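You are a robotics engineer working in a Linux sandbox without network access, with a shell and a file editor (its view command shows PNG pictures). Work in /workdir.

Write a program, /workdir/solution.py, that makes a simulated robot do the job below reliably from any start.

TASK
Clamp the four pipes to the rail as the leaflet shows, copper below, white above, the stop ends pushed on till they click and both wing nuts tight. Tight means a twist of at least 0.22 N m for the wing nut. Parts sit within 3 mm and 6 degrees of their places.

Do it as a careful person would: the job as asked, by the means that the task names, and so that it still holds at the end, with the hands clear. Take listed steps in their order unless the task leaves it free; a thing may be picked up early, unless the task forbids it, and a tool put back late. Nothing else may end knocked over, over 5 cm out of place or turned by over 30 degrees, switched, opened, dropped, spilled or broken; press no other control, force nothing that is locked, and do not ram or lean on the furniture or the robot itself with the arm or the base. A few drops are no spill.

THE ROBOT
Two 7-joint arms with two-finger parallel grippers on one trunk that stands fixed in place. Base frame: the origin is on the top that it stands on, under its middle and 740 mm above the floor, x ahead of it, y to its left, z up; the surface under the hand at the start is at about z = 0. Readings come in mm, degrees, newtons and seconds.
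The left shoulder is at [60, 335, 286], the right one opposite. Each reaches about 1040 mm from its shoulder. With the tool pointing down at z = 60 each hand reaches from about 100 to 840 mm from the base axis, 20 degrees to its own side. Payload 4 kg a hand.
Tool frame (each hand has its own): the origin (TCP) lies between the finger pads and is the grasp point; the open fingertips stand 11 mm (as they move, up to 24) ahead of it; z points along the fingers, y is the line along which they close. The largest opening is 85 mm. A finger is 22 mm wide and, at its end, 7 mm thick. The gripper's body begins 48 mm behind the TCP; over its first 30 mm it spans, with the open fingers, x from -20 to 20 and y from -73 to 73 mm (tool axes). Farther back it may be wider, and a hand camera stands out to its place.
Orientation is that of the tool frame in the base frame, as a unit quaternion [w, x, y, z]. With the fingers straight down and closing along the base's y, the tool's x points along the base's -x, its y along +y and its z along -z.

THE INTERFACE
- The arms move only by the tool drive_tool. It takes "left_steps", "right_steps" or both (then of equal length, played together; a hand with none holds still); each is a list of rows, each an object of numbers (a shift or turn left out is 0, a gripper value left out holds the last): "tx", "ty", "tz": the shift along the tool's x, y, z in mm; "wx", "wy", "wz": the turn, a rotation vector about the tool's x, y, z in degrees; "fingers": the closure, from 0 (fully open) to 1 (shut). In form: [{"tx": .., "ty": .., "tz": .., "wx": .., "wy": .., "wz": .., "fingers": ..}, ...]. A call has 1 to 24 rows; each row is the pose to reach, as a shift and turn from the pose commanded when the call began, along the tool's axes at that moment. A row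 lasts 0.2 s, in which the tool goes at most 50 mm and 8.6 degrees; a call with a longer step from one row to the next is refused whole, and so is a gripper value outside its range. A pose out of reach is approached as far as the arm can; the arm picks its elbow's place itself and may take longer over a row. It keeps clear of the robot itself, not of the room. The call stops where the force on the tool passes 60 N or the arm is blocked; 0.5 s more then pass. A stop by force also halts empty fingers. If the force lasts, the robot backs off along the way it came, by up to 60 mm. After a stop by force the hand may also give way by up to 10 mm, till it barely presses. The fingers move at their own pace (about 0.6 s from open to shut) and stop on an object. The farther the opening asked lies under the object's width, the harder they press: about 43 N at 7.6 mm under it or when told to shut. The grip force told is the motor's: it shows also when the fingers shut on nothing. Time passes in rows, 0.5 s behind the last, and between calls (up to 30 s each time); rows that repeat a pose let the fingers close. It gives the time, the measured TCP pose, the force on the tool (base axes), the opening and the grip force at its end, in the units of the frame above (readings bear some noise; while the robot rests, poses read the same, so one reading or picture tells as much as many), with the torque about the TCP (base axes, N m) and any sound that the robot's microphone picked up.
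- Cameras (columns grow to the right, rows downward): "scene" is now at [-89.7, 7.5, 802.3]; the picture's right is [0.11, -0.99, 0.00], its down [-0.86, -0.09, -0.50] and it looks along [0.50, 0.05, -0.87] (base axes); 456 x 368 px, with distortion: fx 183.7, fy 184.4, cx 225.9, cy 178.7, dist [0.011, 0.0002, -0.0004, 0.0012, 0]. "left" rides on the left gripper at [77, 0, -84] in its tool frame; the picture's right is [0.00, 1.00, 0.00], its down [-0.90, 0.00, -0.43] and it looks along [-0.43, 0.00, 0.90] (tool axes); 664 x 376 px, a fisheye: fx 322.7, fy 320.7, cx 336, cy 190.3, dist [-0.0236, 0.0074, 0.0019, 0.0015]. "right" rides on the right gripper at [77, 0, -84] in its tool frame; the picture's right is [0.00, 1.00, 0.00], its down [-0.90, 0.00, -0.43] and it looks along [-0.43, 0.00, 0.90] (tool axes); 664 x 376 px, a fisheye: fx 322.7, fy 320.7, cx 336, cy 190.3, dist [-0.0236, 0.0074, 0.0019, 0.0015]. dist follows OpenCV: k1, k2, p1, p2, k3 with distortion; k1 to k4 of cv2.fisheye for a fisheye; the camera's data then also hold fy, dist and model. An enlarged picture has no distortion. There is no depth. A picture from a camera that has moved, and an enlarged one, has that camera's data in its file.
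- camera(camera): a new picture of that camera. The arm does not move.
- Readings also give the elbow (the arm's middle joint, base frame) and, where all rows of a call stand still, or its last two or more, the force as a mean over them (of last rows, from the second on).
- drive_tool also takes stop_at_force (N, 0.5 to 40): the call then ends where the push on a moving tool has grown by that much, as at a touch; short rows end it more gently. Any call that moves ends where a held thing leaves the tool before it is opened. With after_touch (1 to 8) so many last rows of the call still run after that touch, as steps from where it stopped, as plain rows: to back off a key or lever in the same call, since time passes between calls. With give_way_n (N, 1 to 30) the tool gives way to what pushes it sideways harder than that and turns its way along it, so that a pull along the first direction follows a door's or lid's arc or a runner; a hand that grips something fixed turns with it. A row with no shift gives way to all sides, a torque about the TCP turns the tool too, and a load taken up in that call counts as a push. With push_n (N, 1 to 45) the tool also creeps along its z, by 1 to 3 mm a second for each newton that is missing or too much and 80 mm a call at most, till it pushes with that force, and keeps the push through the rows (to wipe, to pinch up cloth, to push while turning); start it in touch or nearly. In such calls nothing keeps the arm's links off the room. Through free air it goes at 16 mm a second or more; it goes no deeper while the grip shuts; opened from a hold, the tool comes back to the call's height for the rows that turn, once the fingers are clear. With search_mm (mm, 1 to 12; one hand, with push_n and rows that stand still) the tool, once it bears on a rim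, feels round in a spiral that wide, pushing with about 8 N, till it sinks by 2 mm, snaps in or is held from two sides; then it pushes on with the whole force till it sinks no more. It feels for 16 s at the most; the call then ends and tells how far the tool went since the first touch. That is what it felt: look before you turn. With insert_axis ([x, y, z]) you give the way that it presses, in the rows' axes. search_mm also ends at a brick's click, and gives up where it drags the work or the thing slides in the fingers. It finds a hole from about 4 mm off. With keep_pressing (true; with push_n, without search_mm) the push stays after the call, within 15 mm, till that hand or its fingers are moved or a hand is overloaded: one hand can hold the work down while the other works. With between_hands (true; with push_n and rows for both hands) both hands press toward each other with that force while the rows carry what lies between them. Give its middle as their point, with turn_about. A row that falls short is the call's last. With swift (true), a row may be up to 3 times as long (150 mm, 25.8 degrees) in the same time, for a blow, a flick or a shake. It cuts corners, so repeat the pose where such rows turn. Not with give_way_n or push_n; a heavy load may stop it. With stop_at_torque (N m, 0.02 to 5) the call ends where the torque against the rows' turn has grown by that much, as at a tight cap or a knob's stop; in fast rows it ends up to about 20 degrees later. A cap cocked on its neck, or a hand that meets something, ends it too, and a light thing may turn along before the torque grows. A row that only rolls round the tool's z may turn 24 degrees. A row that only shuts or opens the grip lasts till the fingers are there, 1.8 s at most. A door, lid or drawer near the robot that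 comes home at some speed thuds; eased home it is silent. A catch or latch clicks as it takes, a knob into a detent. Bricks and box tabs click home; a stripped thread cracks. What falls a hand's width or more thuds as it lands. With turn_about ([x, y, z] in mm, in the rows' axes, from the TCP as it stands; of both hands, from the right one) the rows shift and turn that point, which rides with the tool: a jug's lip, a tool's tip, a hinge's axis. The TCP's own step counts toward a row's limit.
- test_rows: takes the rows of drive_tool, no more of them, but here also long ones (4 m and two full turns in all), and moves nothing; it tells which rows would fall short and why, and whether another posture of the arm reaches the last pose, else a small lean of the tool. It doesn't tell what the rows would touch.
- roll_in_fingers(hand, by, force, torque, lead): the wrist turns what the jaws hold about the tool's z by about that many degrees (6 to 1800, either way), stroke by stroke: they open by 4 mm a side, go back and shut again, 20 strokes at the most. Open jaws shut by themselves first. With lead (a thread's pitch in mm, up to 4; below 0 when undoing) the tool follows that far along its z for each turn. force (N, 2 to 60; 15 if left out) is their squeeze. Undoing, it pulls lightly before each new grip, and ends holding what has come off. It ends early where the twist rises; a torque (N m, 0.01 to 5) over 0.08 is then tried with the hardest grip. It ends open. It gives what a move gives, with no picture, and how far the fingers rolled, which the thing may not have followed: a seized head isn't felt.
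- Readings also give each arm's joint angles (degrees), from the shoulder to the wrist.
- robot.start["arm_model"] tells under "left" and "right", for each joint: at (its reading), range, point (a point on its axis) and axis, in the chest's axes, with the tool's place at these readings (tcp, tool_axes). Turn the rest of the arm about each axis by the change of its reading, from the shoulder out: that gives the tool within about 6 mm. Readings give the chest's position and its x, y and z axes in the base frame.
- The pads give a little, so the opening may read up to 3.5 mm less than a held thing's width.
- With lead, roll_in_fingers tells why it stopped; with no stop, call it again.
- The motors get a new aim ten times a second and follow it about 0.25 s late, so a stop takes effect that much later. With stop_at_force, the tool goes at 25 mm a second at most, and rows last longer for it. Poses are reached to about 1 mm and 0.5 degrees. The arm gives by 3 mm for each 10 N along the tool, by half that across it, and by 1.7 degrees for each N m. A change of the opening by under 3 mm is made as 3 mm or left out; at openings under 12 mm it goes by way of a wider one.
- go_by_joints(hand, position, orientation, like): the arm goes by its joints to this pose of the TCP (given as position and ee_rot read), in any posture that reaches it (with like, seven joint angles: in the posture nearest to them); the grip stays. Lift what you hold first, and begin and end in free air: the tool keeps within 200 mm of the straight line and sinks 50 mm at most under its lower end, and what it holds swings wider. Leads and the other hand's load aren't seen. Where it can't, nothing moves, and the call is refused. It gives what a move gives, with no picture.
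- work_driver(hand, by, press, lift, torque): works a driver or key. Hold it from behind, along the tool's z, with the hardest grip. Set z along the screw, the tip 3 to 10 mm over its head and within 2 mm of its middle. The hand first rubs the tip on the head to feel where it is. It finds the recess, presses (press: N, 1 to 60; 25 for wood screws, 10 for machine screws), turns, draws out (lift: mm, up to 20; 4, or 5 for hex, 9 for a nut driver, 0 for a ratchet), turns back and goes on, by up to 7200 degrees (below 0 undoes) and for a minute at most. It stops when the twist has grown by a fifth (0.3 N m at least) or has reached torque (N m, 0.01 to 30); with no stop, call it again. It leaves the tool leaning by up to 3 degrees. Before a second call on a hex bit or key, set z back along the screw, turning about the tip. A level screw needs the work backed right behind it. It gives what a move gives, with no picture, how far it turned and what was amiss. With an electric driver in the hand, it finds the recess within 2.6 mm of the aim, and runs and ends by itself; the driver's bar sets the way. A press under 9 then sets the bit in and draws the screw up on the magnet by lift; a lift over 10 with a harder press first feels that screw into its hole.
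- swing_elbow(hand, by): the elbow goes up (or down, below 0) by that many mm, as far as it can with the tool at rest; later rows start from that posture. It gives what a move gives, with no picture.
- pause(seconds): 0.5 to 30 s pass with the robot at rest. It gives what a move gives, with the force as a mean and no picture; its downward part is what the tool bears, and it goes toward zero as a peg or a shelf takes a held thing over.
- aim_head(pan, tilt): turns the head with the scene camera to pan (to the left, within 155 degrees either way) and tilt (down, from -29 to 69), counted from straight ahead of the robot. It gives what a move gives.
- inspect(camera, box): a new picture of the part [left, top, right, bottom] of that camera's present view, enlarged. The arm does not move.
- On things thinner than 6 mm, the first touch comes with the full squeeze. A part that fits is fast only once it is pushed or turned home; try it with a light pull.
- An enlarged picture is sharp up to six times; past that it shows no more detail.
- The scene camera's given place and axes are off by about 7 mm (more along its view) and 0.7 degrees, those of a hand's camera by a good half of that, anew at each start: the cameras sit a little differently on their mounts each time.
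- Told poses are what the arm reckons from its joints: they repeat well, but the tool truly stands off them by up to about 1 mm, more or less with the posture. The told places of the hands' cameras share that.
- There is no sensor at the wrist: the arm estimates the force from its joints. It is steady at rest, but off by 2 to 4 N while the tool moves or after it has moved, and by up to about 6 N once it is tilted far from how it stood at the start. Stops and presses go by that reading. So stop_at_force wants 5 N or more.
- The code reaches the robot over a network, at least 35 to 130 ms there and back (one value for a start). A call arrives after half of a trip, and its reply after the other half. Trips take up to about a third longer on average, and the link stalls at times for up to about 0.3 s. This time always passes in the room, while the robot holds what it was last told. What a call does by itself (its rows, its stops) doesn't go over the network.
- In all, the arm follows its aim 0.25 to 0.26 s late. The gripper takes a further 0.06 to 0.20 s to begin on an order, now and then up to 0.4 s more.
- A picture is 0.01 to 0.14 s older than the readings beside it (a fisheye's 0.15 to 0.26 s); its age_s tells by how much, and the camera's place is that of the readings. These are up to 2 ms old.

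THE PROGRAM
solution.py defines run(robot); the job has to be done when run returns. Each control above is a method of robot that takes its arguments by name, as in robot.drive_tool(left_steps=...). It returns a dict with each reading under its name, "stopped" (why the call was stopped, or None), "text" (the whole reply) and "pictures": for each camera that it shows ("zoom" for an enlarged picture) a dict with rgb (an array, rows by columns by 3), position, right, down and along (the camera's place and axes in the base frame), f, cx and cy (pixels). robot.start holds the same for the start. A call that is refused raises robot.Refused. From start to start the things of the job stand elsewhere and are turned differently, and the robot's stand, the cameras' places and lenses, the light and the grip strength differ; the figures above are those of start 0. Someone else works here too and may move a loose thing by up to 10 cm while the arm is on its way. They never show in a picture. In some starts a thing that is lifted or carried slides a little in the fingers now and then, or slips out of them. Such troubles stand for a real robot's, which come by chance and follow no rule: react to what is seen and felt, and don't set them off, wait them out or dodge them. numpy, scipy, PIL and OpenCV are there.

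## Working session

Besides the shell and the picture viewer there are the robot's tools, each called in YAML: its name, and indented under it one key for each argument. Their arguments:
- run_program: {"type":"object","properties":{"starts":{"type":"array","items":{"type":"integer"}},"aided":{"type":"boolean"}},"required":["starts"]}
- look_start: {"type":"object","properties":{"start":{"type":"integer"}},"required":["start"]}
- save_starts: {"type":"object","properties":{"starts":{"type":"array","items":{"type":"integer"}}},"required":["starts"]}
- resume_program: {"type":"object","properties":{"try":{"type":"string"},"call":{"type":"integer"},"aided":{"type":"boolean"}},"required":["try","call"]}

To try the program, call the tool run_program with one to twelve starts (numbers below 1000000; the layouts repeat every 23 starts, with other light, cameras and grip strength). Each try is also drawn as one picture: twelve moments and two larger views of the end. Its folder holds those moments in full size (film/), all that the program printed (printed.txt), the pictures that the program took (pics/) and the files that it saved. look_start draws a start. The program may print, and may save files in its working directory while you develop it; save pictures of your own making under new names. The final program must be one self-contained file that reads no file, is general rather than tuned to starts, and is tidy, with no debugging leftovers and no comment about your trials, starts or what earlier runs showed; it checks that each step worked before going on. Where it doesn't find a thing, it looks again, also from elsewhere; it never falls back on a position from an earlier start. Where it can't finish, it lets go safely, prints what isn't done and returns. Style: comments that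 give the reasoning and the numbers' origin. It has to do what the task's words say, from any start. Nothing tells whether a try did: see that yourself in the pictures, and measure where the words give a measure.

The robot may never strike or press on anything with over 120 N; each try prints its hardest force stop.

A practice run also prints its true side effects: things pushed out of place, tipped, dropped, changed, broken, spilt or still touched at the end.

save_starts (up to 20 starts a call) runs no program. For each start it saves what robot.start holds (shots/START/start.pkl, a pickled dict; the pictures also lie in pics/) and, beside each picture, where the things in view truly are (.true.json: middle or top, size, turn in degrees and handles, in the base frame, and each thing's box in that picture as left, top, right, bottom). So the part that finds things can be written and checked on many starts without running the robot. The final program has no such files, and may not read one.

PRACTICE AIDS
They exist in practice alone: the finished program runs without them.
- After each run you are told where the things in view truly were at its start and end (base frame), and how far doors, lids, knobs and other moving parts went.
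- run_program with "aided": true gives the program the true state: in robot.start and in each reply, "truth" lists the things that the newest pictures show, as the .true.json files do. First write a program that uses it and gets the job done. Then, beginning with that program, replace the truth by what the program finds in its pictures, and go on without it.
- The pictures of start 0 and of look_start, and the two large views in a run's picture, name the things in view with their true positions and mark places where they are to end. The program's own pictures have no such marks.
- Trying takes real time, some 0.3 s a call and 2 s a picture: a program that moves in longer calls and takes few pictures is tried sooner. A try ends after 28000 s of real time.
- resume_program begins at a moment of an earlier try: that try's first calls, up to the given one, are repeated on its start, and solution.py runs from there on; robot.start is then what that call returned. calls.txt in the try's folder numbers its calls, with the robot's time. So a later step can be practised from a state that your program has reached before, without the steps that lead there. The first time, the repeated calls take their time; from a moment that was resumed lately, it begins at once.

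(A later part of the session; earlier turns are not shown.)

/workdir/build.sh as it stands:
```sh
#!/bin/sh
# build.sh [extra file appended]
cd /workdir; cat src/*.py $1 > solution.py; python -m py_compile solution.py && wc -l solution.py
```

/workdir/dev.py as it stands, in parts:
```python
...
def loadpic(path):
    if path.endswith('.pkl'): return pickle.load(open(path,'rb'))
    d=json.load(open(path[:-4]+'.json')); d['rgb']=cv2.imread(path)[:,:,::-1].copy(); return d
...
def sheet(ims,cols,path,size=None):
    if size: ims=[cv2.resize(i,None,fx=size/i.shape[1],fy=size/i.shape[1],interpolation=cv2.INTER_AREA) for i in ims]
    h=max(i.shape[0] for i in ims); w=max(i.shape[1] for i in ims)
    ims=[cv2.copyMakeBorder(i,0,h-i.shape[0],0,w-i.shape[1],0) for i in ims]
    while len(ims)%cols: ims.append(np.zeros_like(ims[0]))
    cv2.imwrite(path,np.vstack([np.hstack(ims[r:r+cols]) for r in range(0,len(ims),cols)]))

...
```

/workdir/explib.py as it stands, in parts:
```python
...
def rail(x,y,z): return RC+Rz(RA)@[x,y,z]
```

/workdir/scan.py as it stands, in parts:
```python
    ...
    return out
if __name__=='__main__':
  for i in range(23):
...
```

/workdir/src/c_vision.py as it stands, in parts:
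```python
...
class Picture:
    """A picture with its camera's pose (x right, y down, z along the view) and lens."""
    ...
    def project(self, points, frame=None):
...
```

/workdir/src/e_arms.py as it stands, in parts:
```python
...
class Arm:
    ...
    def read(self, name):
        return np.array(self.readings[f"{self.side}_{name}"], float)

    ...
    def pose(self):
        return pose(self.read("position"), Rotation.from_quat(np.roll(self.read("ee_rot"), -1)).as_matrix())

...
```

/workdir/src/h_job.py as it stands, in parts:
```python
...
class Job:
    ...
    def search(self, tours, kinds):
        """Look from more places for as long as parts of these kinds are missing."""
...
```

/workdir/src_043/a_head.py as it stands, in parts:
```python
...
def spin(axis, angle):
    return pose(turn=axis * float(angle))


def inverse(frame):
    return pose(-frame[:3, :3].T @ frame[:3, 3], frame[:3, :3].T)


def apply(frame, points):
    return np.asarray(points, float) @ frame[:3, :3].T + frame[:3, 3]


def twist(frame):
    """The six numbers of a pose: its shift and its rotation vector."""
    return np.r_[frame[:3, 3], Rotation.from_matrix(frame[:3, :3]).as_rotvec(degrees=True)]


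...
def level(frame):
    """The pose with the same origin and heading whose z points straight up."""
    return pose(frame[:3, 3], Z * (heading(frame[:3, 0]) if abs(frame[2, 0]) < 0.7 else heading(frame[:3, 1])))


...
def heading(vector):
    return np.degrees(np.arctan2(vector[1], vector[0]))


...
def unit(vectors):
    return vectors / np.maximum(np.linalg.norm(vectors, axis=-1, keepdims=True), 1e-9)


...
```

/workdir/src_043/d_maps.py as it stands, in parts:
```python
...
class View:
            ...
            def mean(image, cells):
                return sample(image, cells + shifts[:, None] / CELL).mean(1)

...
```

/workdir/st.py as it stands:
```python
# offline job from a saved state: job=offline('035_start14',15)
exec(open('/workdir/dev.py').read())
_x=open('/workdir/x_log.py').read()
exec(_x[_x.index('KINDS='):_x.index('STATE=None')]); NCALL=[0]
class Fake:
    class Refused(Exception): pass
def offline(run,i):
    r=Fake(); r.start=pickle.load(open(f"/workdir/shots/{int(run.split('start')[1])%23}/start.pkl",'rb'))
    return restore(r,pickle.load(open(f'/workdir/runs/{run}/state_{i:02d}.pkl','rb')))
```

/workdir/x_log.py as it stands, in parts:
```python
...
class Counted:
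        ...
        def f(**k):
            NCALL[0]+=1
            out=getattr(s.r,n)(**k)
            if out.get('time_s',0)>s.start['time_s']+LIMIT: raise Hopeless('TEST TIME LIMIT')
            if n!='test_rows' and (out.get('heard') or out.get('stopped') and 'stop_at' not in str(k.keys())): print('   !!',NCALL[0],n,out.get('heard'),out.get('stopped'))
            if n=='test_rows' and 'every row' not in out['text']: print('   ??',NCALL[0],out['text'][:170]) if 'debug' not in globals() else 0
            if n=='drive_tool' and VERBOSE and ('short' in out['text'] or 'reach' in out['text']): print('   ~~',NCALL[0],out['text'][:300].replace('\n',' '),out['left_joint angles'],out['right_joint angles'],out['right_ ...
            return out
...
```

View /workdir/runs/044_start118/film.png

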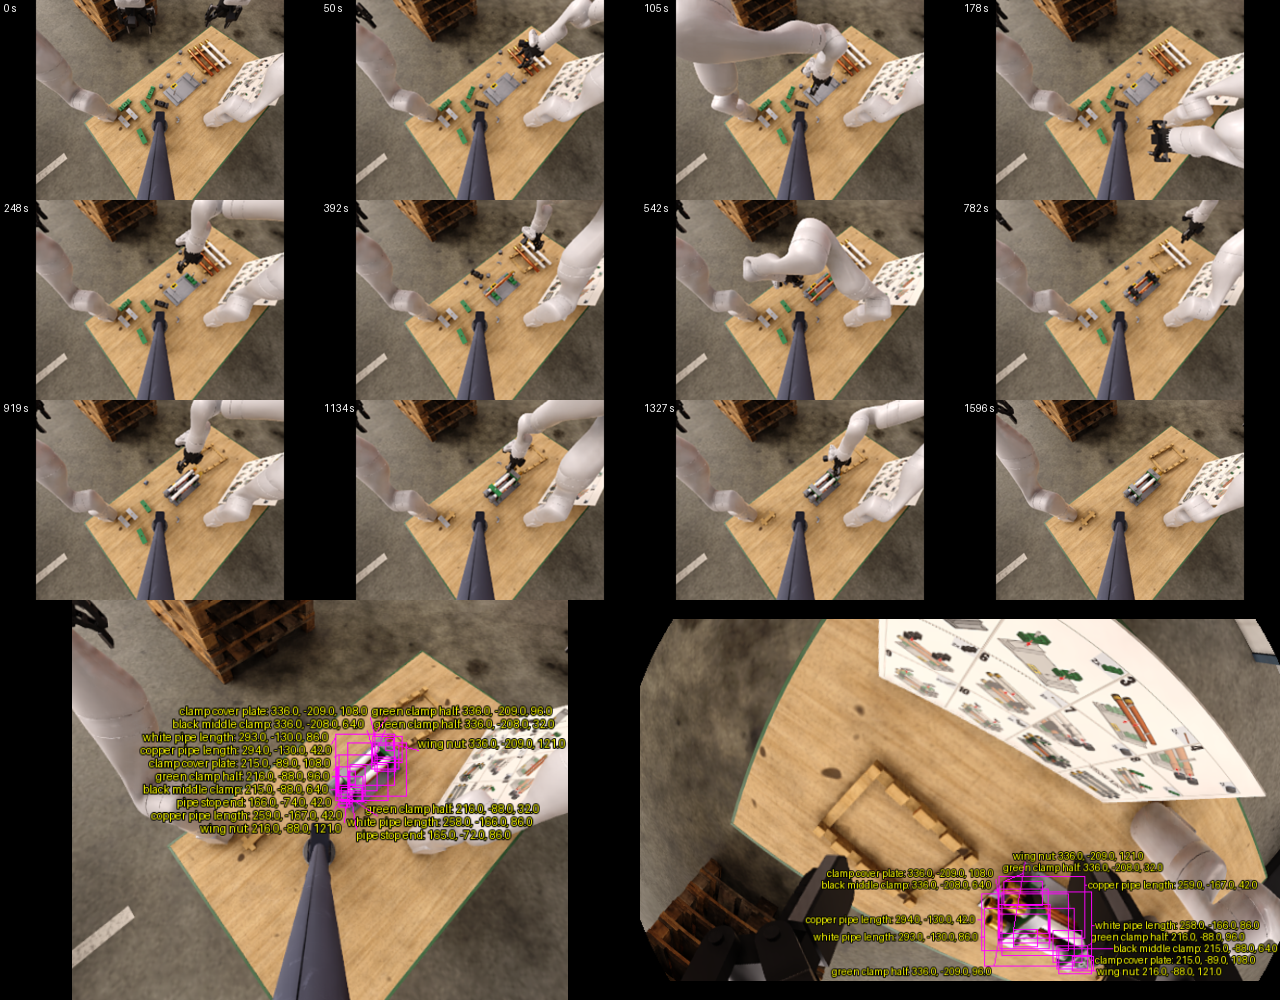

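```bash
cd /workdir && sed -n '272,296p' runs/044_start120/printed.txt | cut -c1-420; sed -n '786,796p' runs/044_start120/calls.txt | cut -c1-300; ls runs/044_start120/film; ls runs/044_start120/pics | tail -30 | tr '\n' ' '
```

```text
[766 1230s]   stroke 0.0 25.1 1.13 0.44 16 [3.2 0.8 0.1] [0.19 0.47 0.15]
[771 1240s]   stroke 132.25 145.5 0.53 0.28 17 [ 0.7 -0.3 -1.1] [0.12 0.18 0.09]
[772 1240s]      128.25 [-0.15  0.22  0.46] -0.01
[773 1241s]      124.25 [-0.06  0.37  0.54] -0.01
SAVED 17 call 775 cpu 153 wall 1347
[779 1250s] examine wing nut 0.95 [ 0.13  0.    0.57 -0.    0.07  0.42]
[779 1250s] pick right wing nut 7.47 [607.64 -16.57  25.26] [-106.58   15.  ] 52 False
[784 1259s]   short -0.19 [-0.2  0.6  0.6]
[787 1262s] set down 2.72 [545.   70.    8.3] [-60. -60.]
[790 1269s] in hand wing nut 0.93 [-1.1  -0.15  0.11  0.   -1.34 -0.  ] 42
   !! 791 drive_tool None stopped in row 3 (right hand): the arm was blocked (upper arm on something outside); the commanded pose is now the measured one
Setback: the right arm didn't arrive: stopped in row 3 (right hand): the arm was blocked (upper arm on something outside); the commanded pose is now the measured one.
[791 1272s] SETBACK the right arm didn't arrive: stopped in row 3 (right hand): the arm was blocked (upper arm on something outside); the commanded pose is now the measured one
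[794 1274s] set down 1.2 [475.   105.     8.82] [-60.    13.72]
[798 1280s] in hand wing nut 0.93 [-0.28 -0.21  0.68  0.   -0.75 -0.  ] 42
[800 1285s]   short 0.6 [ 1.6 -0.4  1.7]
[808 1294s] review wing nut 0.23 0.95 [-0.15  0.14 -2.   -0.   -0.    1.31]
[811 1299s] examine wing nut 0.94 [-3.18 -0.01  1.42  0.   -0.07 18.54]
[811 1299s] pick right wing nut 8.27 [477.23 114.85  27.79] [-60.08   0.  ] 52 False
[818 1320s]   short -1.0 [1.3 0.9 2.1]
[821 1324s] set down 2.19 [475.  105.    8.3] [-60. -60.]
[824 1329s] in hand wing nut 0.97 [-1.25 -0.22 -0.22 -0.   -2.01  0.  ] 42
[826 1335s]   short 0.26 [ 2.7  0.1 -1.2]
[831 1342s] examine wing nut 0.96 [  1.67   6.38   0.    -0.     0.   178.21]
[831 1342s] pick right wing nut 2.25 [477.54  98.92  27.18] [-144.49    0.  ] 38 True
786 1260.9 s drive_tool
787 1262.3 s drive_tool
788 1266.1 s test_rows
789 1269.2 s drive_tool
790 1269.3 s inspect
791 1271.5 s drive_tool
792 1272.2 s drive_tool
793 1273.2 s drive_tool
794 1274.5 s drive_tool
795 1277.4 s swing_elbow
796 1277.6 s test_rows
00_0s.png
01_51s.png
02_102s.png
03_166s.png
04_257s.png
05_358s.png
06_549s.png
07_718s.png
08_886s.png
09_1090s.png
10_1274s.png
11_1514s.png
712_zoom.json 712_zoom.png 720_zoom.json 720_zoom.png 723_zoom.json 723_zoom.png 737_zoom.json 737_zoom.png 746_zoom.json 746_zoom.png 756_zoom.json 756_zoom.png 838_zoom.json 838_zoom.png 849_zoom.json 849_zoom.png 858_zoom.json 858_zoom.png 865_right.json 865_right.png 868_zoom.json 868_zoom.png 871_zoom.json 871_zoom.png 884_zoom.json 884_zoom.png 892_zoom.json 892_zoom.png 902_zoom.json 902_zoom.png 
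```

```bash
cd /workdir && sed -n '50,60p;160,172p;196,206p;226,236p;270,282p' runs/044_start119/printed.txt | cut -c1-220; grep -l "blocked" runs/*/printed.txt | while read f; do echo $f $(grep -o "blocked ([^)]*)" $f | sort | uniq -c); done
```

```text
SAVED 2 call 155 cpu 73 wall 306
[155 258s] clear wing nut [-149.31  -36.69    9.08]
[161 273s] examine wing nut 0.98 [-0.05  0.   -1.09 -0.01  0.6  -4.99]
[161 273s] pick right wing nut 22.65 [ 547.53 -164.48   27.25] [88.63 30.  ] 41 False
[166 288s]   short -0.35 [-1.   1.4  0.8]
   !! 167 drive_tool None stopped in row 1 (right hand): the held thing left the tool; the commanded pose is now the measured one
[169 292s] set down 6.52 [ 265.   -280.      8.82] [-180.     36.32]
[172 299s] in hand wing nut 0.88 [ 4.31 -2.55 -0.93 -0.    6.2   0.  ] 11
[174 304s]   short 0.29 [-1.3  1.2  0.2]
[176 307s] clear black clamp [174.46  71.45  22.26]
[179 311s] examine black clamp 0.97 [ 0.52 -0.04 -0.    0.    0.   -0.39]
[444 725s] examine stop end 0.96 [  0.    -0.18  -1.04 -95.59   0.    -0.  ]
[444 725s] pick right stop end 6.78 [610.86  20.4   25.3 ] [-37.77  45.  ] 50 False
[448 732s]   short 0.1 [0.6 0.5 3.5]
[450 735s] set down 2.99 [545.  70.  15.] [-60. -45.]
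[453 739s] in hand stop end 0.99 [-0.23  0.07  0.38 -0.    0.16  0.  ] 30
   !! 454 drive_tool thud stopped in row 3 (right hand): the held thing left the tool; the commanded pose is now the measured one
Setback: the stop end slipped out of the right hand.
[454 741s] SETBACK the stop end slipped out of the right hand
[465 753s] review stop end 0.26 0.85 [-5.78  1.56 -0.    0.    0.    0.28]
[465 753s] review white pipe 0.83 0.91 [-0.16 -0.94  0.   -0.    0.    0.07]
[469 762s] examine stop end 0.93 [ -0.     0.21   0.01  -0.   127.83 126.73]
[469 762s] pick right stop end 6.99 [612.62 -35.11  25.3 ] [-194.81  -45.  ] 50 False
[473 769s]   short -0.5 [-0.7  1.4  2.7]
SAVED 11 call 531 cpu 135 wall 924
[534 858s] examine stop end 0.95 [  0.     5.58   0.7  179.68  -0.     0.  ]
[534 858s] pick right stop end 6.78 [656.39 -34.11  25.3 ] [-224.45  -45.  ] 50 False
[539 870s]   short -0.2 [0.8 0.4 2.9]
[541 873s] set down 4.14 [545.   70.   14.8] [-240.   45.]
   !! 543 drive_tool thud stopped in row 13 (right hand): the held thing left the tool; the commanded pose is now the measured one
Setback: the stop end slipped out of the right hand.
[543 879s] SETBACK the stop end slipped out of the right hand
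[554 893s] review stop end 0.25 0.91 [-6.92 -0.58 -0.   -0.    0.    0.07]
[554 893s] review white pipe 0.8 0.91 [ 0.08 -0.31 -0.    0.    0.    0.02]
[557 898s] examine stop end 0.98 [ -0.    -1.55   0.77   0.   177.28 -31.2 ]
[609 986s]   push -170.55 26.3 25.1 [-2.99 -0.13  0.46  0.02 -0.25  0.11] [ 3.46  0.99 -0.78  0.11  0.21  0.25] None None
[610 987s]   push -170.41 31.4 28.71 [-3.63 -0.06  0.49  0.04 -0.51  0.15] [ 3.66  0.21 -0.91  0.1   0.21  0.14] None None
   !! 611 drive_tool snap None
[611 988s]   push -164.9 33.23 29.84 [-0.93  0.02  0.55  0.26  0.02 -0.01] [ 1.23  0.14 -0.37  0.08  0.46  0.14] snap None
   ~~ 614 time_s: 990.6 left_position: [307.8, -3.5, 136.4] left_ee_rot: [-0.014, 0.924, -0.382, -0.022] left_wrist_force: [-3.7, -0.5, 0.0] left_moment: [0.32, -0.61, -0.22] left_width: 38.4 left_grip_force: 0.0 left_jo
Setback: the left hand can't rise.
[614 991s] SETBACK the left hand can't rise
   ~~ 616 time_s: 992.3 left_position: [307.8, -3.6, 136.5] left_ee_rot: [-0.014, 0.924, -0.382, -0.022] left_wrist_force: [-3.7, -0.8, -0.1] left_moment: [0.32, -0.63, -0.24] left_width: 48.4 left_grip_force: 0.1 left_j
[629 1013s] review stop end 0.79 1.0 [-1.56 -0.33 -0.   -0.    0.    0.16]
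[629 1013s] review white pipe 0.69 0.89 [-1.19 -0.6  -0.    0.   -0.    0.11]
[640 1028s] review stop end 0.81 1.0 [ 0.68 -0.5  -0.   -0.    0.    0.06]
SAVED 16 call 725 cpu 169 wall 1273
[728 1166s] examine wing nut 0.95 [  3.91   0.     3.98   0.    -1.13 -19.07]
[733 1175s] examine wing nut 0.94 [  2.7    1.39  -9.97  -3.   146.1   22.2 ]
[733 1175s] pick left wing nut 11.59 [483.35 188.74  27.99] [-14.99   0.  ] 52 False
[739 1195s]   short -0.42 [-2.2  0.1  1. ]
[742 1198s] set down 3.02 [545.    70.     8.36] [ 60. -60.]
   !! 745 drive_tool thud stopped in row 15 (left hand): the held thing left the tool; the commanded pose is now the measured one
Setback: the wing nut slipped out of the left hand.
[745 1208s] SETBACK the wing nut slipped out of the left hand
[756 1222s] review wing nut 0.21 0.79 [-0.29  0.49  5.82 -0.   -0.    5.24]
[762 1234s] examine wing nut 0.91 [ 2.   -0.88 -0.09 -3.12 -7.51 -4.65]
[762 1234s] pick right wing nut 9.14 [402.01  71.13  27.67] [22.58  0.  ] 52 False
[767 1243s]   short -0.39 [-1.3  1.8  0.8]
runs/030_start0/printed.txt
runs/031_start0/printed.txt
runs/039_start17/printed.txt 2 blocked (arm near the other arm)
runs/041_start30/printed.txt
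runs/044_start120/printed.txt 3 blocked (upper arm on something outside)
```

View /workdir/runs/044_start120/film/10_1274s.png

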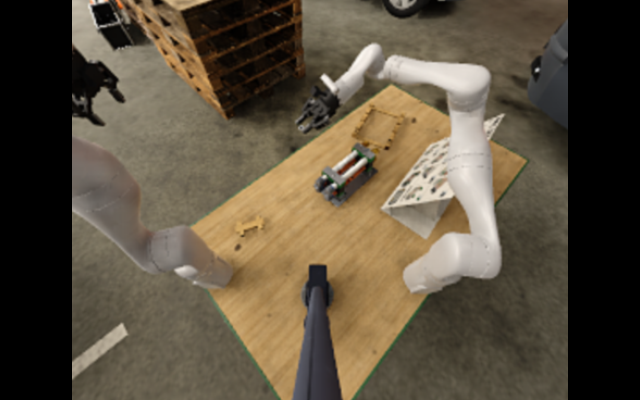

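```bash
cd /workdir && ls runs/044_start120 | grep -v 'fit_\|state_' ; grep -n blocked runs/030_start0/printed.txt runs/031_start0/printed.txt runs/041_start30/printed.txt | cut -c1-260 | head; python - <<'E'
exec(open('/workdir/st.py').read())
j=offline('044_start120',17)
for b in j.table.leaflet: print(b.model.solids[0].low,b.model.solids[0].high,twist(b.pose)); print(b.pose)
E
```

```text
calls.txt
film
film.png
pics
printed.txt
solution.py
runs/030_start0/printed.txt:40:   !! 408 drive_tool None stopped in row 2 (left hand): the arm was blocked; the commanded pose is now the measured one
runs/030_start0/printed.txt:41:[408 662s]   push -167.37 1.91 1.7 -0.28 None stopped in row 2 (left hand): the arm was blocked; the commanded pose is now the measured one
runs/031_start0/printed.txt:13:   !! 488 drive_tool None stopped in row 2 (left hand): the arm was blocked; the commanded pose is now the measured one
runs/031_start0/printed.txt:14:[488 769s]  push 1.06 0.85 [ 2.12 -0.7   0.9   0.36 -5.11  0.31] [-0.39  0.85 -1.76  0.34  1.62  0.55] stopped in row 2 (left hand): the arm was blocked; the commanded pose is now the measured one
runs/031_start0/printed.txt:33:   !! 509 drive_tool None stopped in row 2 (right hand): the arm was blocked; the commanded pose is now the measured one
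runs/031_start0/printed.txt:34:[509 794s]  push 1.27 0.92 [ 5.73 -1.05  1.7   0.49 -5.41  0.56] [ 1.33  1.33 -4.42  0.57  3.64  0.74] stopped in row 2 (right hand): the arm was blocked; the commanded pose is now the measured one
runs/031_start0/printed.txt:55:   !! 532 drive_tool None stopped in row 2 (left hand): the arm was blocked; the commanded pose is now the measured one
runs/031_start0/printed.txt:56:[532 821s]  push 0.49 1.21 [ 4.38  1.43  2.2   0.04 -6.22 -0.03] [ 0.02  1.35 -3.53  0.38  3.58  0.15] stopped in row 2 (left hand): the arm was blocked; the commanded pose is now the measured one
runs/041_start30/printed.txt:204:   !! 598 drive_tool None stopped in row 2 (right hand): the arm was blocked; the commanded pose is now the measured one
runs/041_start30/printed.txt:205:[598 1094s]   push -162.99 0.56 -0.28 [-4.28 -0.33  0.28 -0.2  -0.79 -0.15] [ 3.57 -0.71 -1.    0.03  0.73 -0.3 ] None stopped in row 2 (right hand): the arm was blocked; the commanded pose is now the measured one
[  -3. -235.  -60.] [420. 235.   0.] [ 486.   -376.      0.    -52.35  -24.89 -120.39]
[[  -0.43    0.78    0.46  486.  ]
 [  -0.53   -0.63    0.57 -376.  ]
 [   0.73    0.      0.68    0.  ]
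 [   0.      0.      0.      1.  ]]
```

```bash
cd /workdir && ls runs/044_start120/pics | grep -v zoom | grep png | tr '\n' ' '; python - <<'E'
import json
t=json.load(open('/workdir/shots/5/pics/000_scene.true.json')) if __import__('os').path.exists('/workdir/shots/5/pics/000_scene.true.json') else None
print(str(t)[:600])
E
ls shots/5 shots/5/pics; cat rs.py; cat exp.py
```

```text
000_left.png 000_right.png 000_scene.png 009_left.png 012_left.png 016_left.png 022_right.png 025_right.png 029_right.png 077_left.png 081_left.png 084_left.png 088_left.png 091_left.png 097_right.png 101_right.png 104_right.png 109_right.png 113_right.png 472_right.png 865_right.png {'time_s': 0.0, 'things': [{'name': 'green clamp half', 'centre': [522.0, 95.0, 10.0], 'size': [30.0, 94.0, 20.0], 'yaw': -42.0, 'tilt': 0, 'foot_top_z': [0.0, 20.0], 'box': [210, 143, 226, 158]}, {'name': 'black middle clamp', 'centre': [356.0, 82.0, 22.0], 'size': [30.0, 94.0, 44.0], 'yaw': -47.0, 'tilt': 0, 'foot_top_z': [0.0, 44.0], 'box': [210, 165, 226, 185]}, {'name': 'green clamp half', 'centre': [162.0, 35.0, 10.0], 'size': [30.0, 94.0, 20.0], 'yaw': 94.0, 'tilt': 180, 'foot_top_z': [0.0, 20.0], 'box': [221, 203, 228, 224]}, {'name': 'clamp cover plate', 'centre': [243.0, 219.0, 16.0]
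shots/5:
pics
start.pkl

shots/5/pics:
000_left.json
000_left.png
000_left.true.json
000_right.json
000_right.png
000_right.true.json
000_scene.json
000_scene.png
000_scene.true.json
# rs.py run step : build a solution that resumes from the saved state; prints the call number
import sys,pickle,base64,zlib,subprocess
raw=open(f'/workdir/runs/{sys.argv[1]}/state_{int(sys.argv[2]):02d}.pkl','rb').read()
s=open('/workdir/x_log.py').read().replace('STATE=None','STATE='+repr(base64.b64encode(zlib.compress(raw)).decode()))
open('/workdir/x_res.py','w').write(s); subprocess.run(['/workdir/build.sh','x_res.py']); print('call',pickle.loads(raw)['call'])
# exp.py file mode:start ... : build an experiment
import sys,pickle,numpy as np,subprocess
m={tuple(float(x) for x in np.round(pickle.load(open(f'/workdir/shots/{i.split(":")[1]}/start.pkl','rb'))['pictures']['scene']['position'],0)):i.split(':')[0] for i in sys.argv[2:]}
subprocess.run(['/workdir/build.sh','x_log.py'])
open('/workdir/solution.py','a').write(open('/workdir/'+sys.argv[1]).read().replace('__MODES__',repr(m)))
```

```bash
cd /workdir && cat > leaf_ev.py <<'E'
exec(open('/workdir/st.py').read())
import json,sys
run=sys.argv[1]; j=offline(run,17); b=j.table.leaflet[0]
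ims=[]
for n in sys.argv[2:]:
    d=json.load(open(f'runs/{run}/pics/{n}.json')); d['rgb']=cv2.imread(f'runs/{run}/pics/{n}.png')[:,:,::-1].copy()
    p=Picture(d); im=cv2.resize(d['rgb'][:,:,::-1],None,fx=1.5,fy=1.5)
    h=b.model.solids[0].high[1]
    for x in (0,100,200,300,420):
        pts=p.project(apply(b.pose,[(x,y,0) for y in np.linspace(-h,h,30)]))*1.5
        cv2.polylines(im,[pts.astype(np.int32)],False,(0,0,255),1)
    for y in (-h,h):
        pts=p.project(apply(b.pose,[(x,y,0) for x in np.linspace(0,420,30)]))*1.5
        cv2.polylines(im,[pts.astype(np.int32)],False,(0,0,255),1)
    ims.append(cv2.resize(im,(996,564)))
cv2.imwrite('leaf.png',np.vstack([np.hstack(ims[i:i+2]) for i in range(0,len(ims),2)]))
E
python leaf_ev.py 044_start120 022_right 025_right 029_right 000_right
```

```text
(no output)
```

View /workdir/leaf.png

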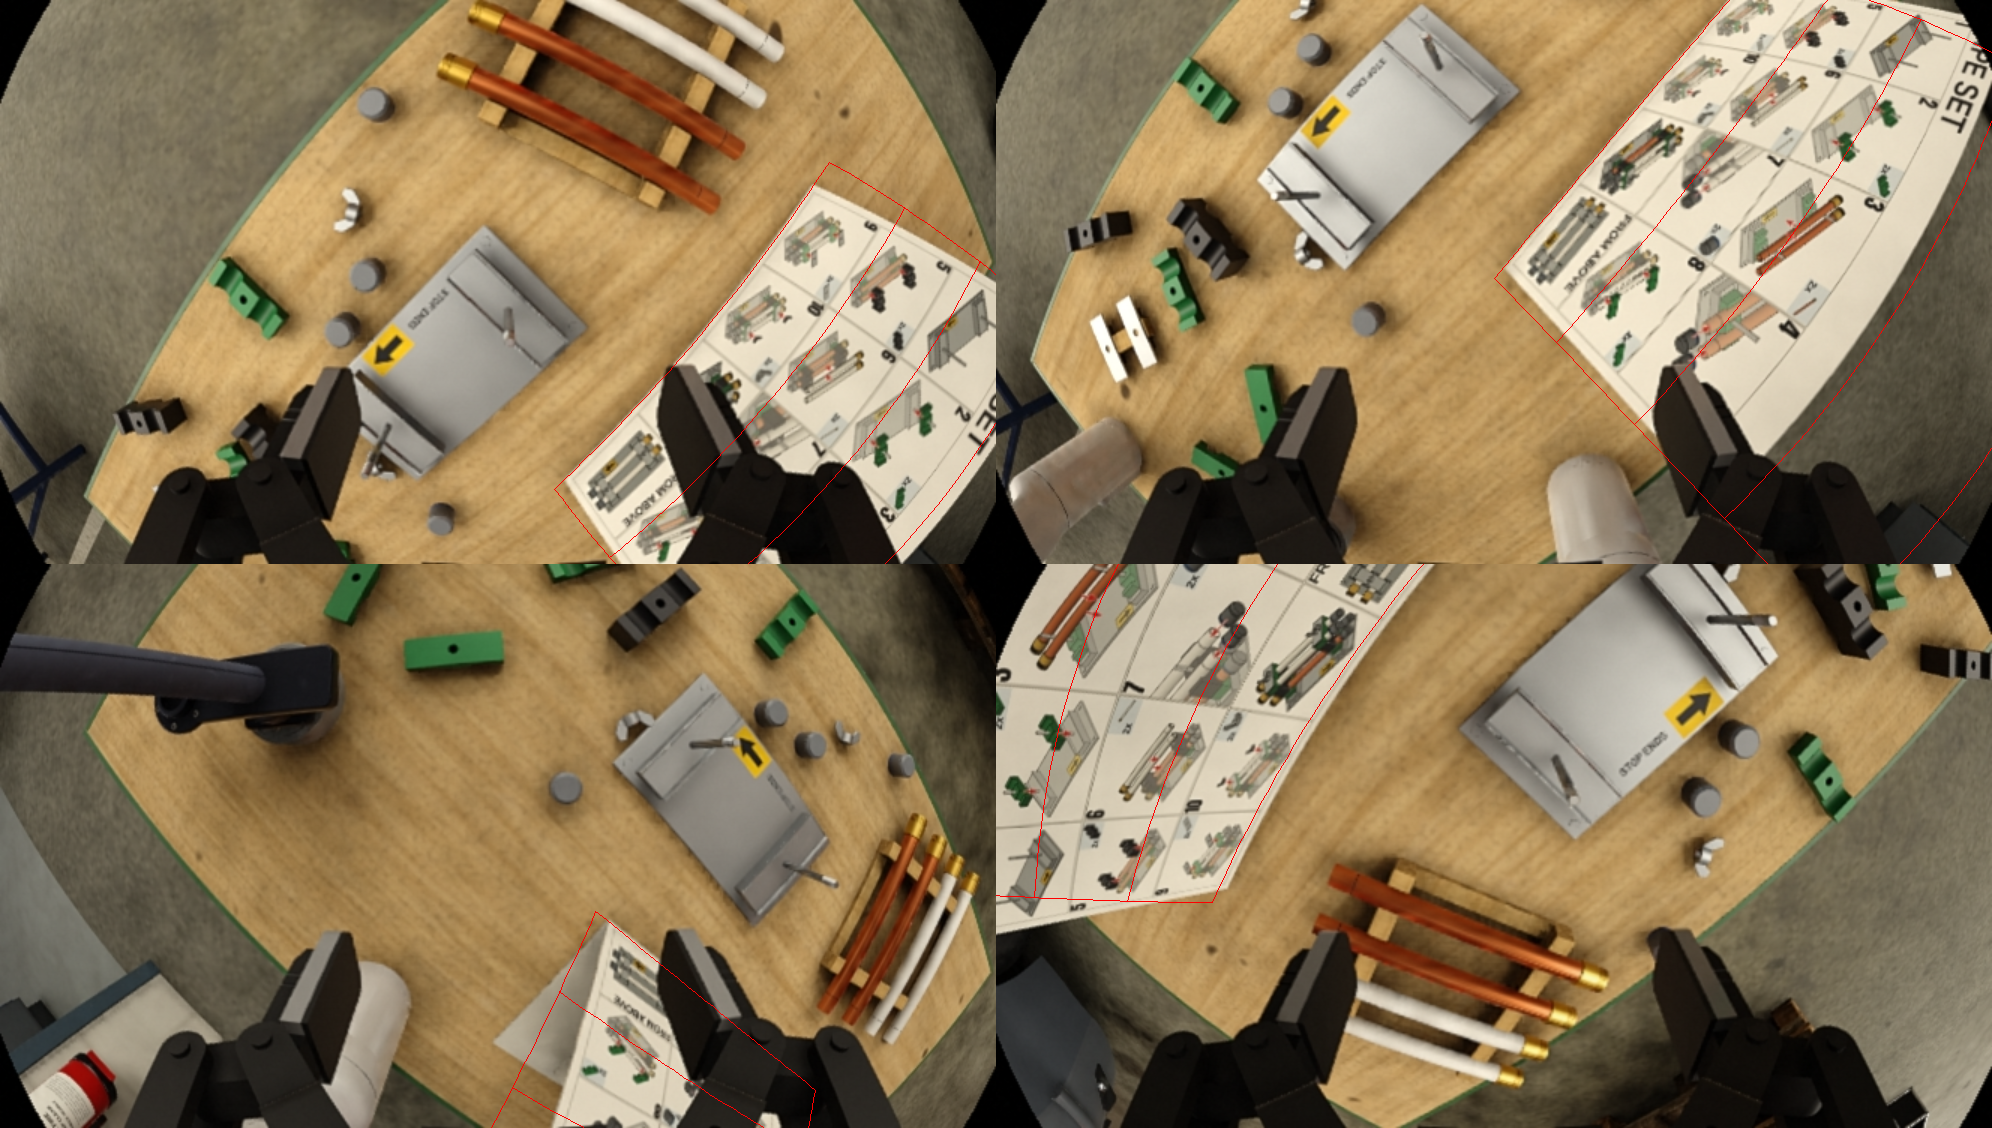

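```bash
cd /workdir && cat > leaf_tri.py <<'E'
exec(open('/workdir/st.py').read())
import json
run='044_start120'; j=offline(run,17); b=j.table.leaflet[0]
def pic(n):
    d=json.load(open(f'runs/{run}/pics/{n}.json')); d['rgb']=cv2.imread(f'runs/{run}/pics/{n}.png')[:,:,::-1].copy(); return Picture(d,j.arms[1].correction)
def hit(p,px,origin,u,v):
    r=least_squares(lambda a:p.project(origin+a[0]*u+a[1]*v)-np.array(px)/1.5,[0,0]); return origin+r.x[0]*u+r.x[1]*v,r.x
P={n:pic(n) for n in ('022_right','025_right','029_right','000_right')}
o=b.pose[:3,3]
near=[hit(P[n],px,o,X,Y)[0] for n,px in (('022_right',(566,484)),('025_right',(1505-996,269)),('029_right',(608,922-564)))]
far=[hit(P[n],px,o,X,Y)[0] for n,px in (('022_right',(816,184)),('000_right',(1227-996,889-564)))]
print(near,far); a,c=np.mean(near,0),np.mean(far,0); print('width',np.linalg.norm(a-c))
back=unit(np.cross(c-a,Z)); back*=np.sign(back@b.pose[:3,0])
for n,px,base in (('025_right',(1735-996,460),a),('029_right',(556,1126-564),a),('029_right',(580,1020-564),a),('000_right',(2,935-564),c),('022_right',(994,275),c),('029_right',(497,1041-564),a)):
    q,x=hit(P[n],px,base,back,Z); print(n,q.round(),x.round(),np.degrees(np.arctan2(x[1],x[0])).round(),np.linalg.norm(x).round())
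E
python leaf_tri.py; python - <<'E'
import cv2,numpy as np
ims=[cv2.resize(cv2.imread(f'/workdir/runs/044_start{s}/film/11_'+[f for f in __import__('os').listdir(f'/workdir/runs/044_start{s}/film') if f.startswith('11_')][0][3:]),(640,400)) for s in (115,116,117,118,119,121)]
cv2.imwrite('/workdir/leaf.png',np.vstack([np.hstack(ims[:3]),np.hstack(ims[3:])]))
E
```

```text
[array([ 306.48, -240.24,    0.  ]), array([ 314.44, -237.54,    0.  ]), array([ 318.9 , -239.96,    0.  ])] [array([ 643.99, -512.19,    0.  ]), array([ 647.48, -504.  ,    0.  ])]
width 427.56901430686037
025_right [ 106. -495.   48.] [329.  48.] 8.0 332.0
029_right [ 246. -322.  213.] [107. 213.] 63.0 238.0
029_right [ 274. -288.  117.] [ 63. 117.] 62.0 133.0
000_right [ 568. -604.  219.] [123. 219.] 61.0 251.0
022_right [ 577. -593.  199.] [109. 199.] 61.0 227.0
029_right [ 202. -377.   13.] [177.  13.] 4.0 178.0
```

View /workdir/leaf.png

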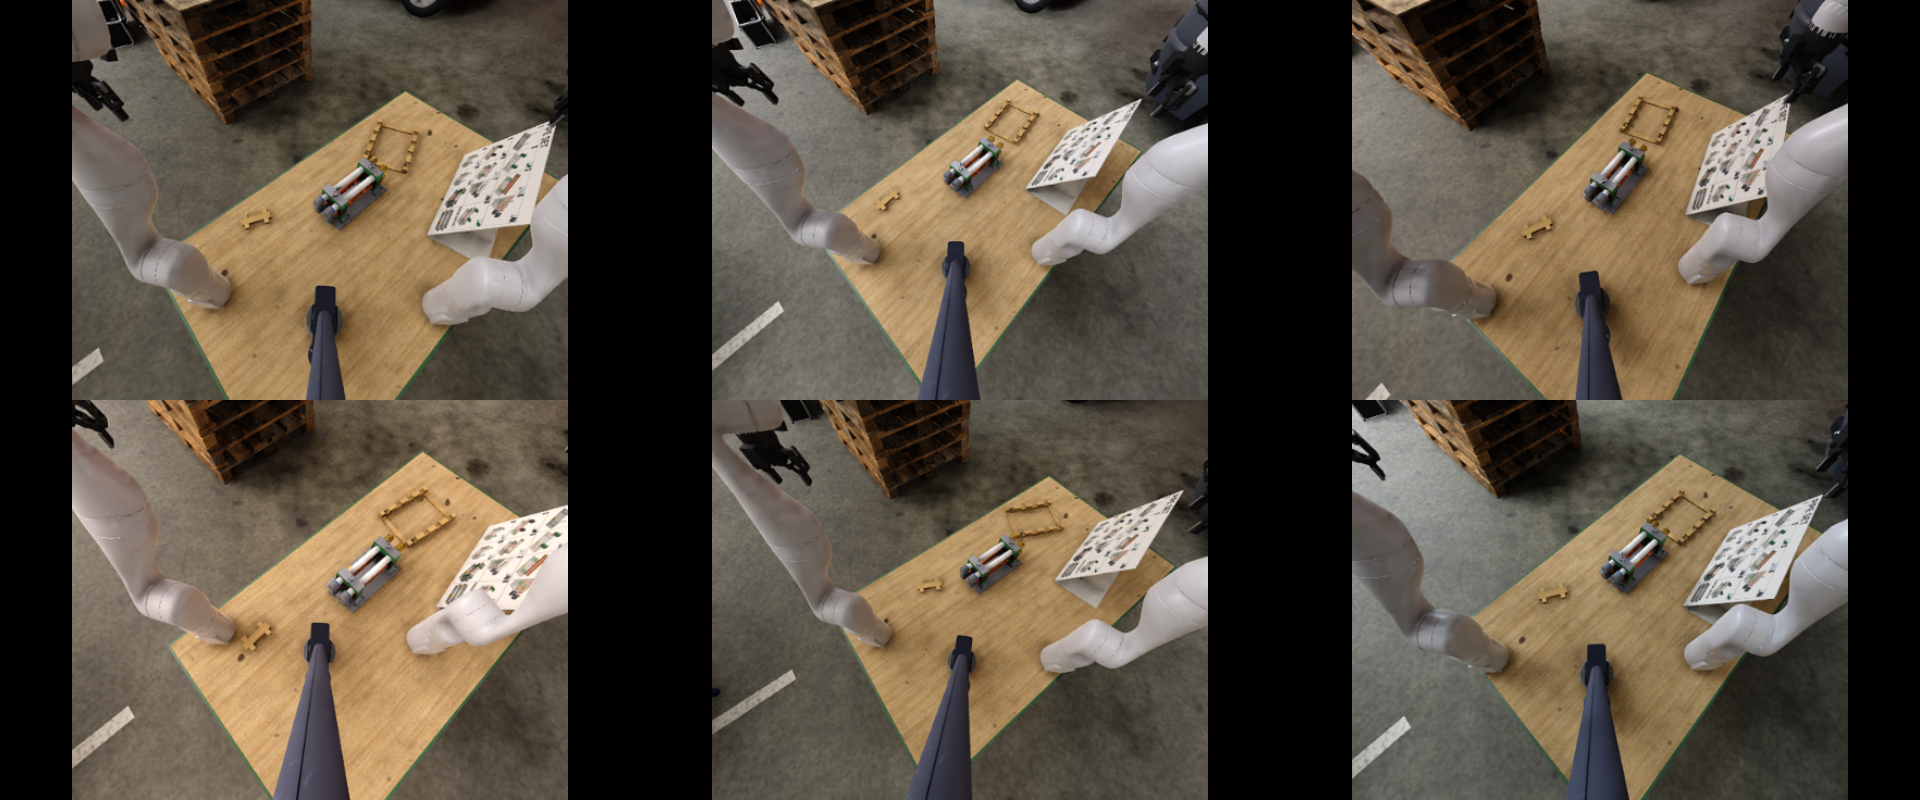

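```bash
cd /workdir && python - <<'E'
import glob,re,os
best={}
for d in sorted(glob.glob('runs/0[34]*_start*')):
    if os.path.exists(d+'/state_00.pkl') and os.path.exists(d+'/pics/025_right.png'): best[int(d.split('start')[1])%23]=d[5:]
print(sorted(best.items()))
E
cat survey_ev.py | head -40; cat dev.py
```

```text
[(1, '033_start1'), (3, '044_start118'), (4, '044_start119'), (5, '044_start120'), (6, '044_start121'), (7, '041_start30'), (9, '034_start9'), (14, '035_start14'), (15, '035_start15'), (17, '043_start63'), (19, '043_start42'), (21, '043_start67'), (22, '038_start22')]
exec(open('/workdir/st.py').read())
import re
runs=sys.argv[2:] or [r[5:] for r in sorted(glob.glob('runs/03[589]_*')) if os.path.exists(r+'/state_00.pkl')]
for run in runs[int(sys.argv[1][0])::int(sys.argv[1][2])]:
    job=offline(run,0); T=job.table; T.loose=[]
    fs=sorted([f for f in glob.glob(f'runs/{run}/pics/*.png') if re.search(r'/(\d+)_(left|right)',f) and not '/000' in f],key=lambda f:int(re.search(r'/(\d+)_',f.split('pics')[1])[1]))[:6]
    for f in fs:
        arm=job.arms['right' in f]; p=Picture(loadpic(f),arm.correction)
        T.note(View(p,ROBOT_BODIES+[Body(finger_model(85),p.told@inverse(arm.mount))]))
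    odd=[f"{k.name[:5]}:{sum(p.kind is k and p.trust>SURE for p in T.loose)}" for k in NEEDED if sum(p.kind is k and p.trust>SURE for p in T.loose)!=NEEDED[k]]
    print(run,odd,' '.join(f"{p.kind.name[:4]}({p.pose[0,3]:.0f},{p.pose[1,3]:.0f}){p.trust:.2f}" for p in T.loose if p.trust<CERTAIN),flush=True)
import glob, json, pickle, sys, os
SRC=sorted(glob.glob('/workdir/src/*.py'))
open('/workdir/joined.py','w').write(''.join(open(f).read() for f in SRC)); exec(compile(open('/workdir/joined.py').read(),'/workdir/joined.py','exec'))
def log(*a,**k): pass
np.set_printoptions(precision=2,suppress=True,linewidth=150)
def loadpic(path):
    if path.endswith('.pkl'): return pickle.load(open(path,'rb'))
    d=json.load(open(path[:-4]+'.json')); d['rgb']=cv2.imread(path)[:,:,::-1].copy(); return d
def draw(fit,im=None,k=1):
    if im is None: im=cv2.resize(fit.picture.rgb[:,:,::-1],None,fx=k,fy=k,interpolation=cv2.INTER_CUBIC)
    w=getattr(fit,'weights',np.zeros(len(fit.points)))
    if len(w)!=len(fit.points): w=np.zeros(len(fit.points))
    for p,a in zip(fit.pixels(fit.change),w):
        q=((p+.5)*k-.5)*16
        cv2.circle(im,(int(q[0]),int(q[1])),16,(255,255,0) if a>.5 else (0,0,255),-1,cv2.LINE_AA,4)
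    return im
def sheet(ims,cols,path,size=None):
    if size: ims=[cv2.resize(i,None,fx=size/i.shape[1],fy=size/i.shape[1],interpolation=cv2.INTER_AREA) for i in ims]
    h=max(i.shape[0] for i in ims); w=max(i.shape[1] for i in ims)
    ims=[cv2.copyMakeBorder(i,0,h-i.shape[0],0,w-i.shape[1],0) for i in ims]
    while len(ims)%cols: ims.append(np.zeros_like(ims[0]))
    cv2.imwrite(path,np.vstack([np.hstack(ims[r:r+cols]) for r in range(0,len(ims),cols)]))

def loadfit(path):
    d=pickle.load(open(path,'rb')); p=Picture.__new__(Picture); vars(p).update(d['pic'],rgb=cv2.imdecode(d['png'],1),blurs={})
    M=lambda n: finger_model(n) if isinstance(n,int) else {k.name:k for k in [RAIL,*NEEDED]}[n].model
    return [p,M(d['model']),*d['rest'],[Body(M(n),q) for n,q in d['screens']],d['trials']]
```

```bash
cd /workdir && cat > leaf_fit.py <<'E'
exec(open('/workdir/st.py').read())
import re
def shots(run):
    return sorted([f for f in glob.glob(f'runs/{run}/pics/*.png') if re.search(r'/(\d+)_(left|right)',f) and '/000' not in f],key=lambda f:int(re.search(r'/(\d+)_',f.split('pics')[1])[1]))[:6]
best={}
for d in sorted(glob.glob('runs/0[34]*_start*')):
    if os.path.exists(d+'/state_00.pkl') and len(shots(d[5:]))==6: best[int(d.split('start')[1])%23]=d[5:]
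if __name__=='__main__':
  print(sorted(best)); ims=[]
  for lay,run in sorted(best.items()):
    j=offline(run,0)
    if not j.table.leaflet: print(run,'NO LEAFLET'); continue
    b=j.table.leaflet[0]; foot=level(b.pose@spin(Y,47)); h=b.model.solids[0].high[1]-25
    print(lay,run,foot[:2,3].round(),round(heading(foot[:3,0])),round(2*h),'rail',j.table.rail[:2,3].round(), twist(inverse(j.table.rail)@foot)[[0,1,5]].round())
    f=[f for f in shots(run) if 'right' in f][1]; p=Picture(loadpic(f),j.arms[1].correction); im=p.rgb[:,:,::-1].copy(); pl=foot@spin(Y,-62)
    for a,c in (((0,-210),(0,210)),((350,-210),(350,210)),((0,-210),(350,-210)),((0,210),(350,210))):
        cv2.polylines(im,[p.project(apply(pl,np.c_[np.linspace(a,c,30),np.zeros(30)])).astype(np.int32)],False,(0,0,255),1)
    cv2.putText(im,str(lay),(10,40),0,1.2,(255,255,255),2); ims.append(im[:,250:])
  sheet(ims,6,'leaf.png',330)
E
python leaf_fit.py
```

```text
[0, 1, 2, 3, 4, 5, 6, 7, 8, 9, 10, 11, 12, 13, 14, 15, 16, 17, 18, 19, 20, 21, 22]
0 044_start115 [ 472. -448.] -121 420 rail [417. -78.] [-302.  222.  104.]
1 044_start116 [ 490. -433.] -129 420 rail [417. -76.] [-306.  197.   97.]
2 044_start117 [ 412. -481.] -124 420 rail [ 417. -149.] [-231.  239.  101.]
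3 044_start118 [ 346. -523.] -127 420 rail [ 276. -148.] [-314.  216.   98.]
4 044_start119 [ 566. -467.] -123 420 rail [417. -77.] [-380.  170.  102.]
5 044_start120 [ 486. -376.] -129 420 rail [ 453. -114.] [-209.  161.   96.]
6 044_start121 [ 405. -439.] -127 420 rail [ 417. -148.] [-197.  214.   98.]
7 043_start53 [ 497. -488.] -121 420 rail [ 418. -148.] [-296.  186.  103.]
8 043_start54 [ 517. -536.] -129 420 rail [ 418. -149.] [-343.  206.   96.]
9 034_start9 [ 414. -440.] -122 420 rail [ 418. -148.] [-203.  210.  103.]
10 039_start10 [ 446. -433.] -134 420 rail [ 417. -149.] [-221.  181.   91.]
11 035_start11 [ 483. -524.] -120 420 rail [ 417. -149.] [-311.  220.  105.]
12 035_start12 [ 482. -434.] -129 420 rail [417. -78.] [-298.  206.   96.]
13 035_start13 [ 513. -440.] -121 420 rail [418. -78.] [-322.  190.  103.]
14 038_start37 [ 437. -363.] -133 420 rail [417. -78.] [-215.  189.   92.]
15 035_start15 [ 475. -450.] -126 420 rail [417. -78.] [-303.  225.   99.]
16 035_start16 [ 527. -479.] -130 420 rail [417. -77.] [-361.  207.   94.]
17 043_start63 [ 512. -532.] -129 420 rail [ 418. -149.] [-337.  206.   96.]
18 038_start18 [ 396. -449.] -132 420 rail [ 346. -148.] [-247.  179.   93.]
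19 043_start42 [ 452. -519.] -122 420 rail [ 418. -148.] [-285.  240.  102.]
20 038_start20 [ 398. -404.] -124 420 rail [417. -77.] [-218.  245.  101.]
21 043_start67 [ 512. -453.] -123 420 rail [417. -78.] [-333.  198.  102.]
22 038_start22 [ 443. -470.] -125 420 rail [ 417. -148.] [-245.  209.  100.]
```

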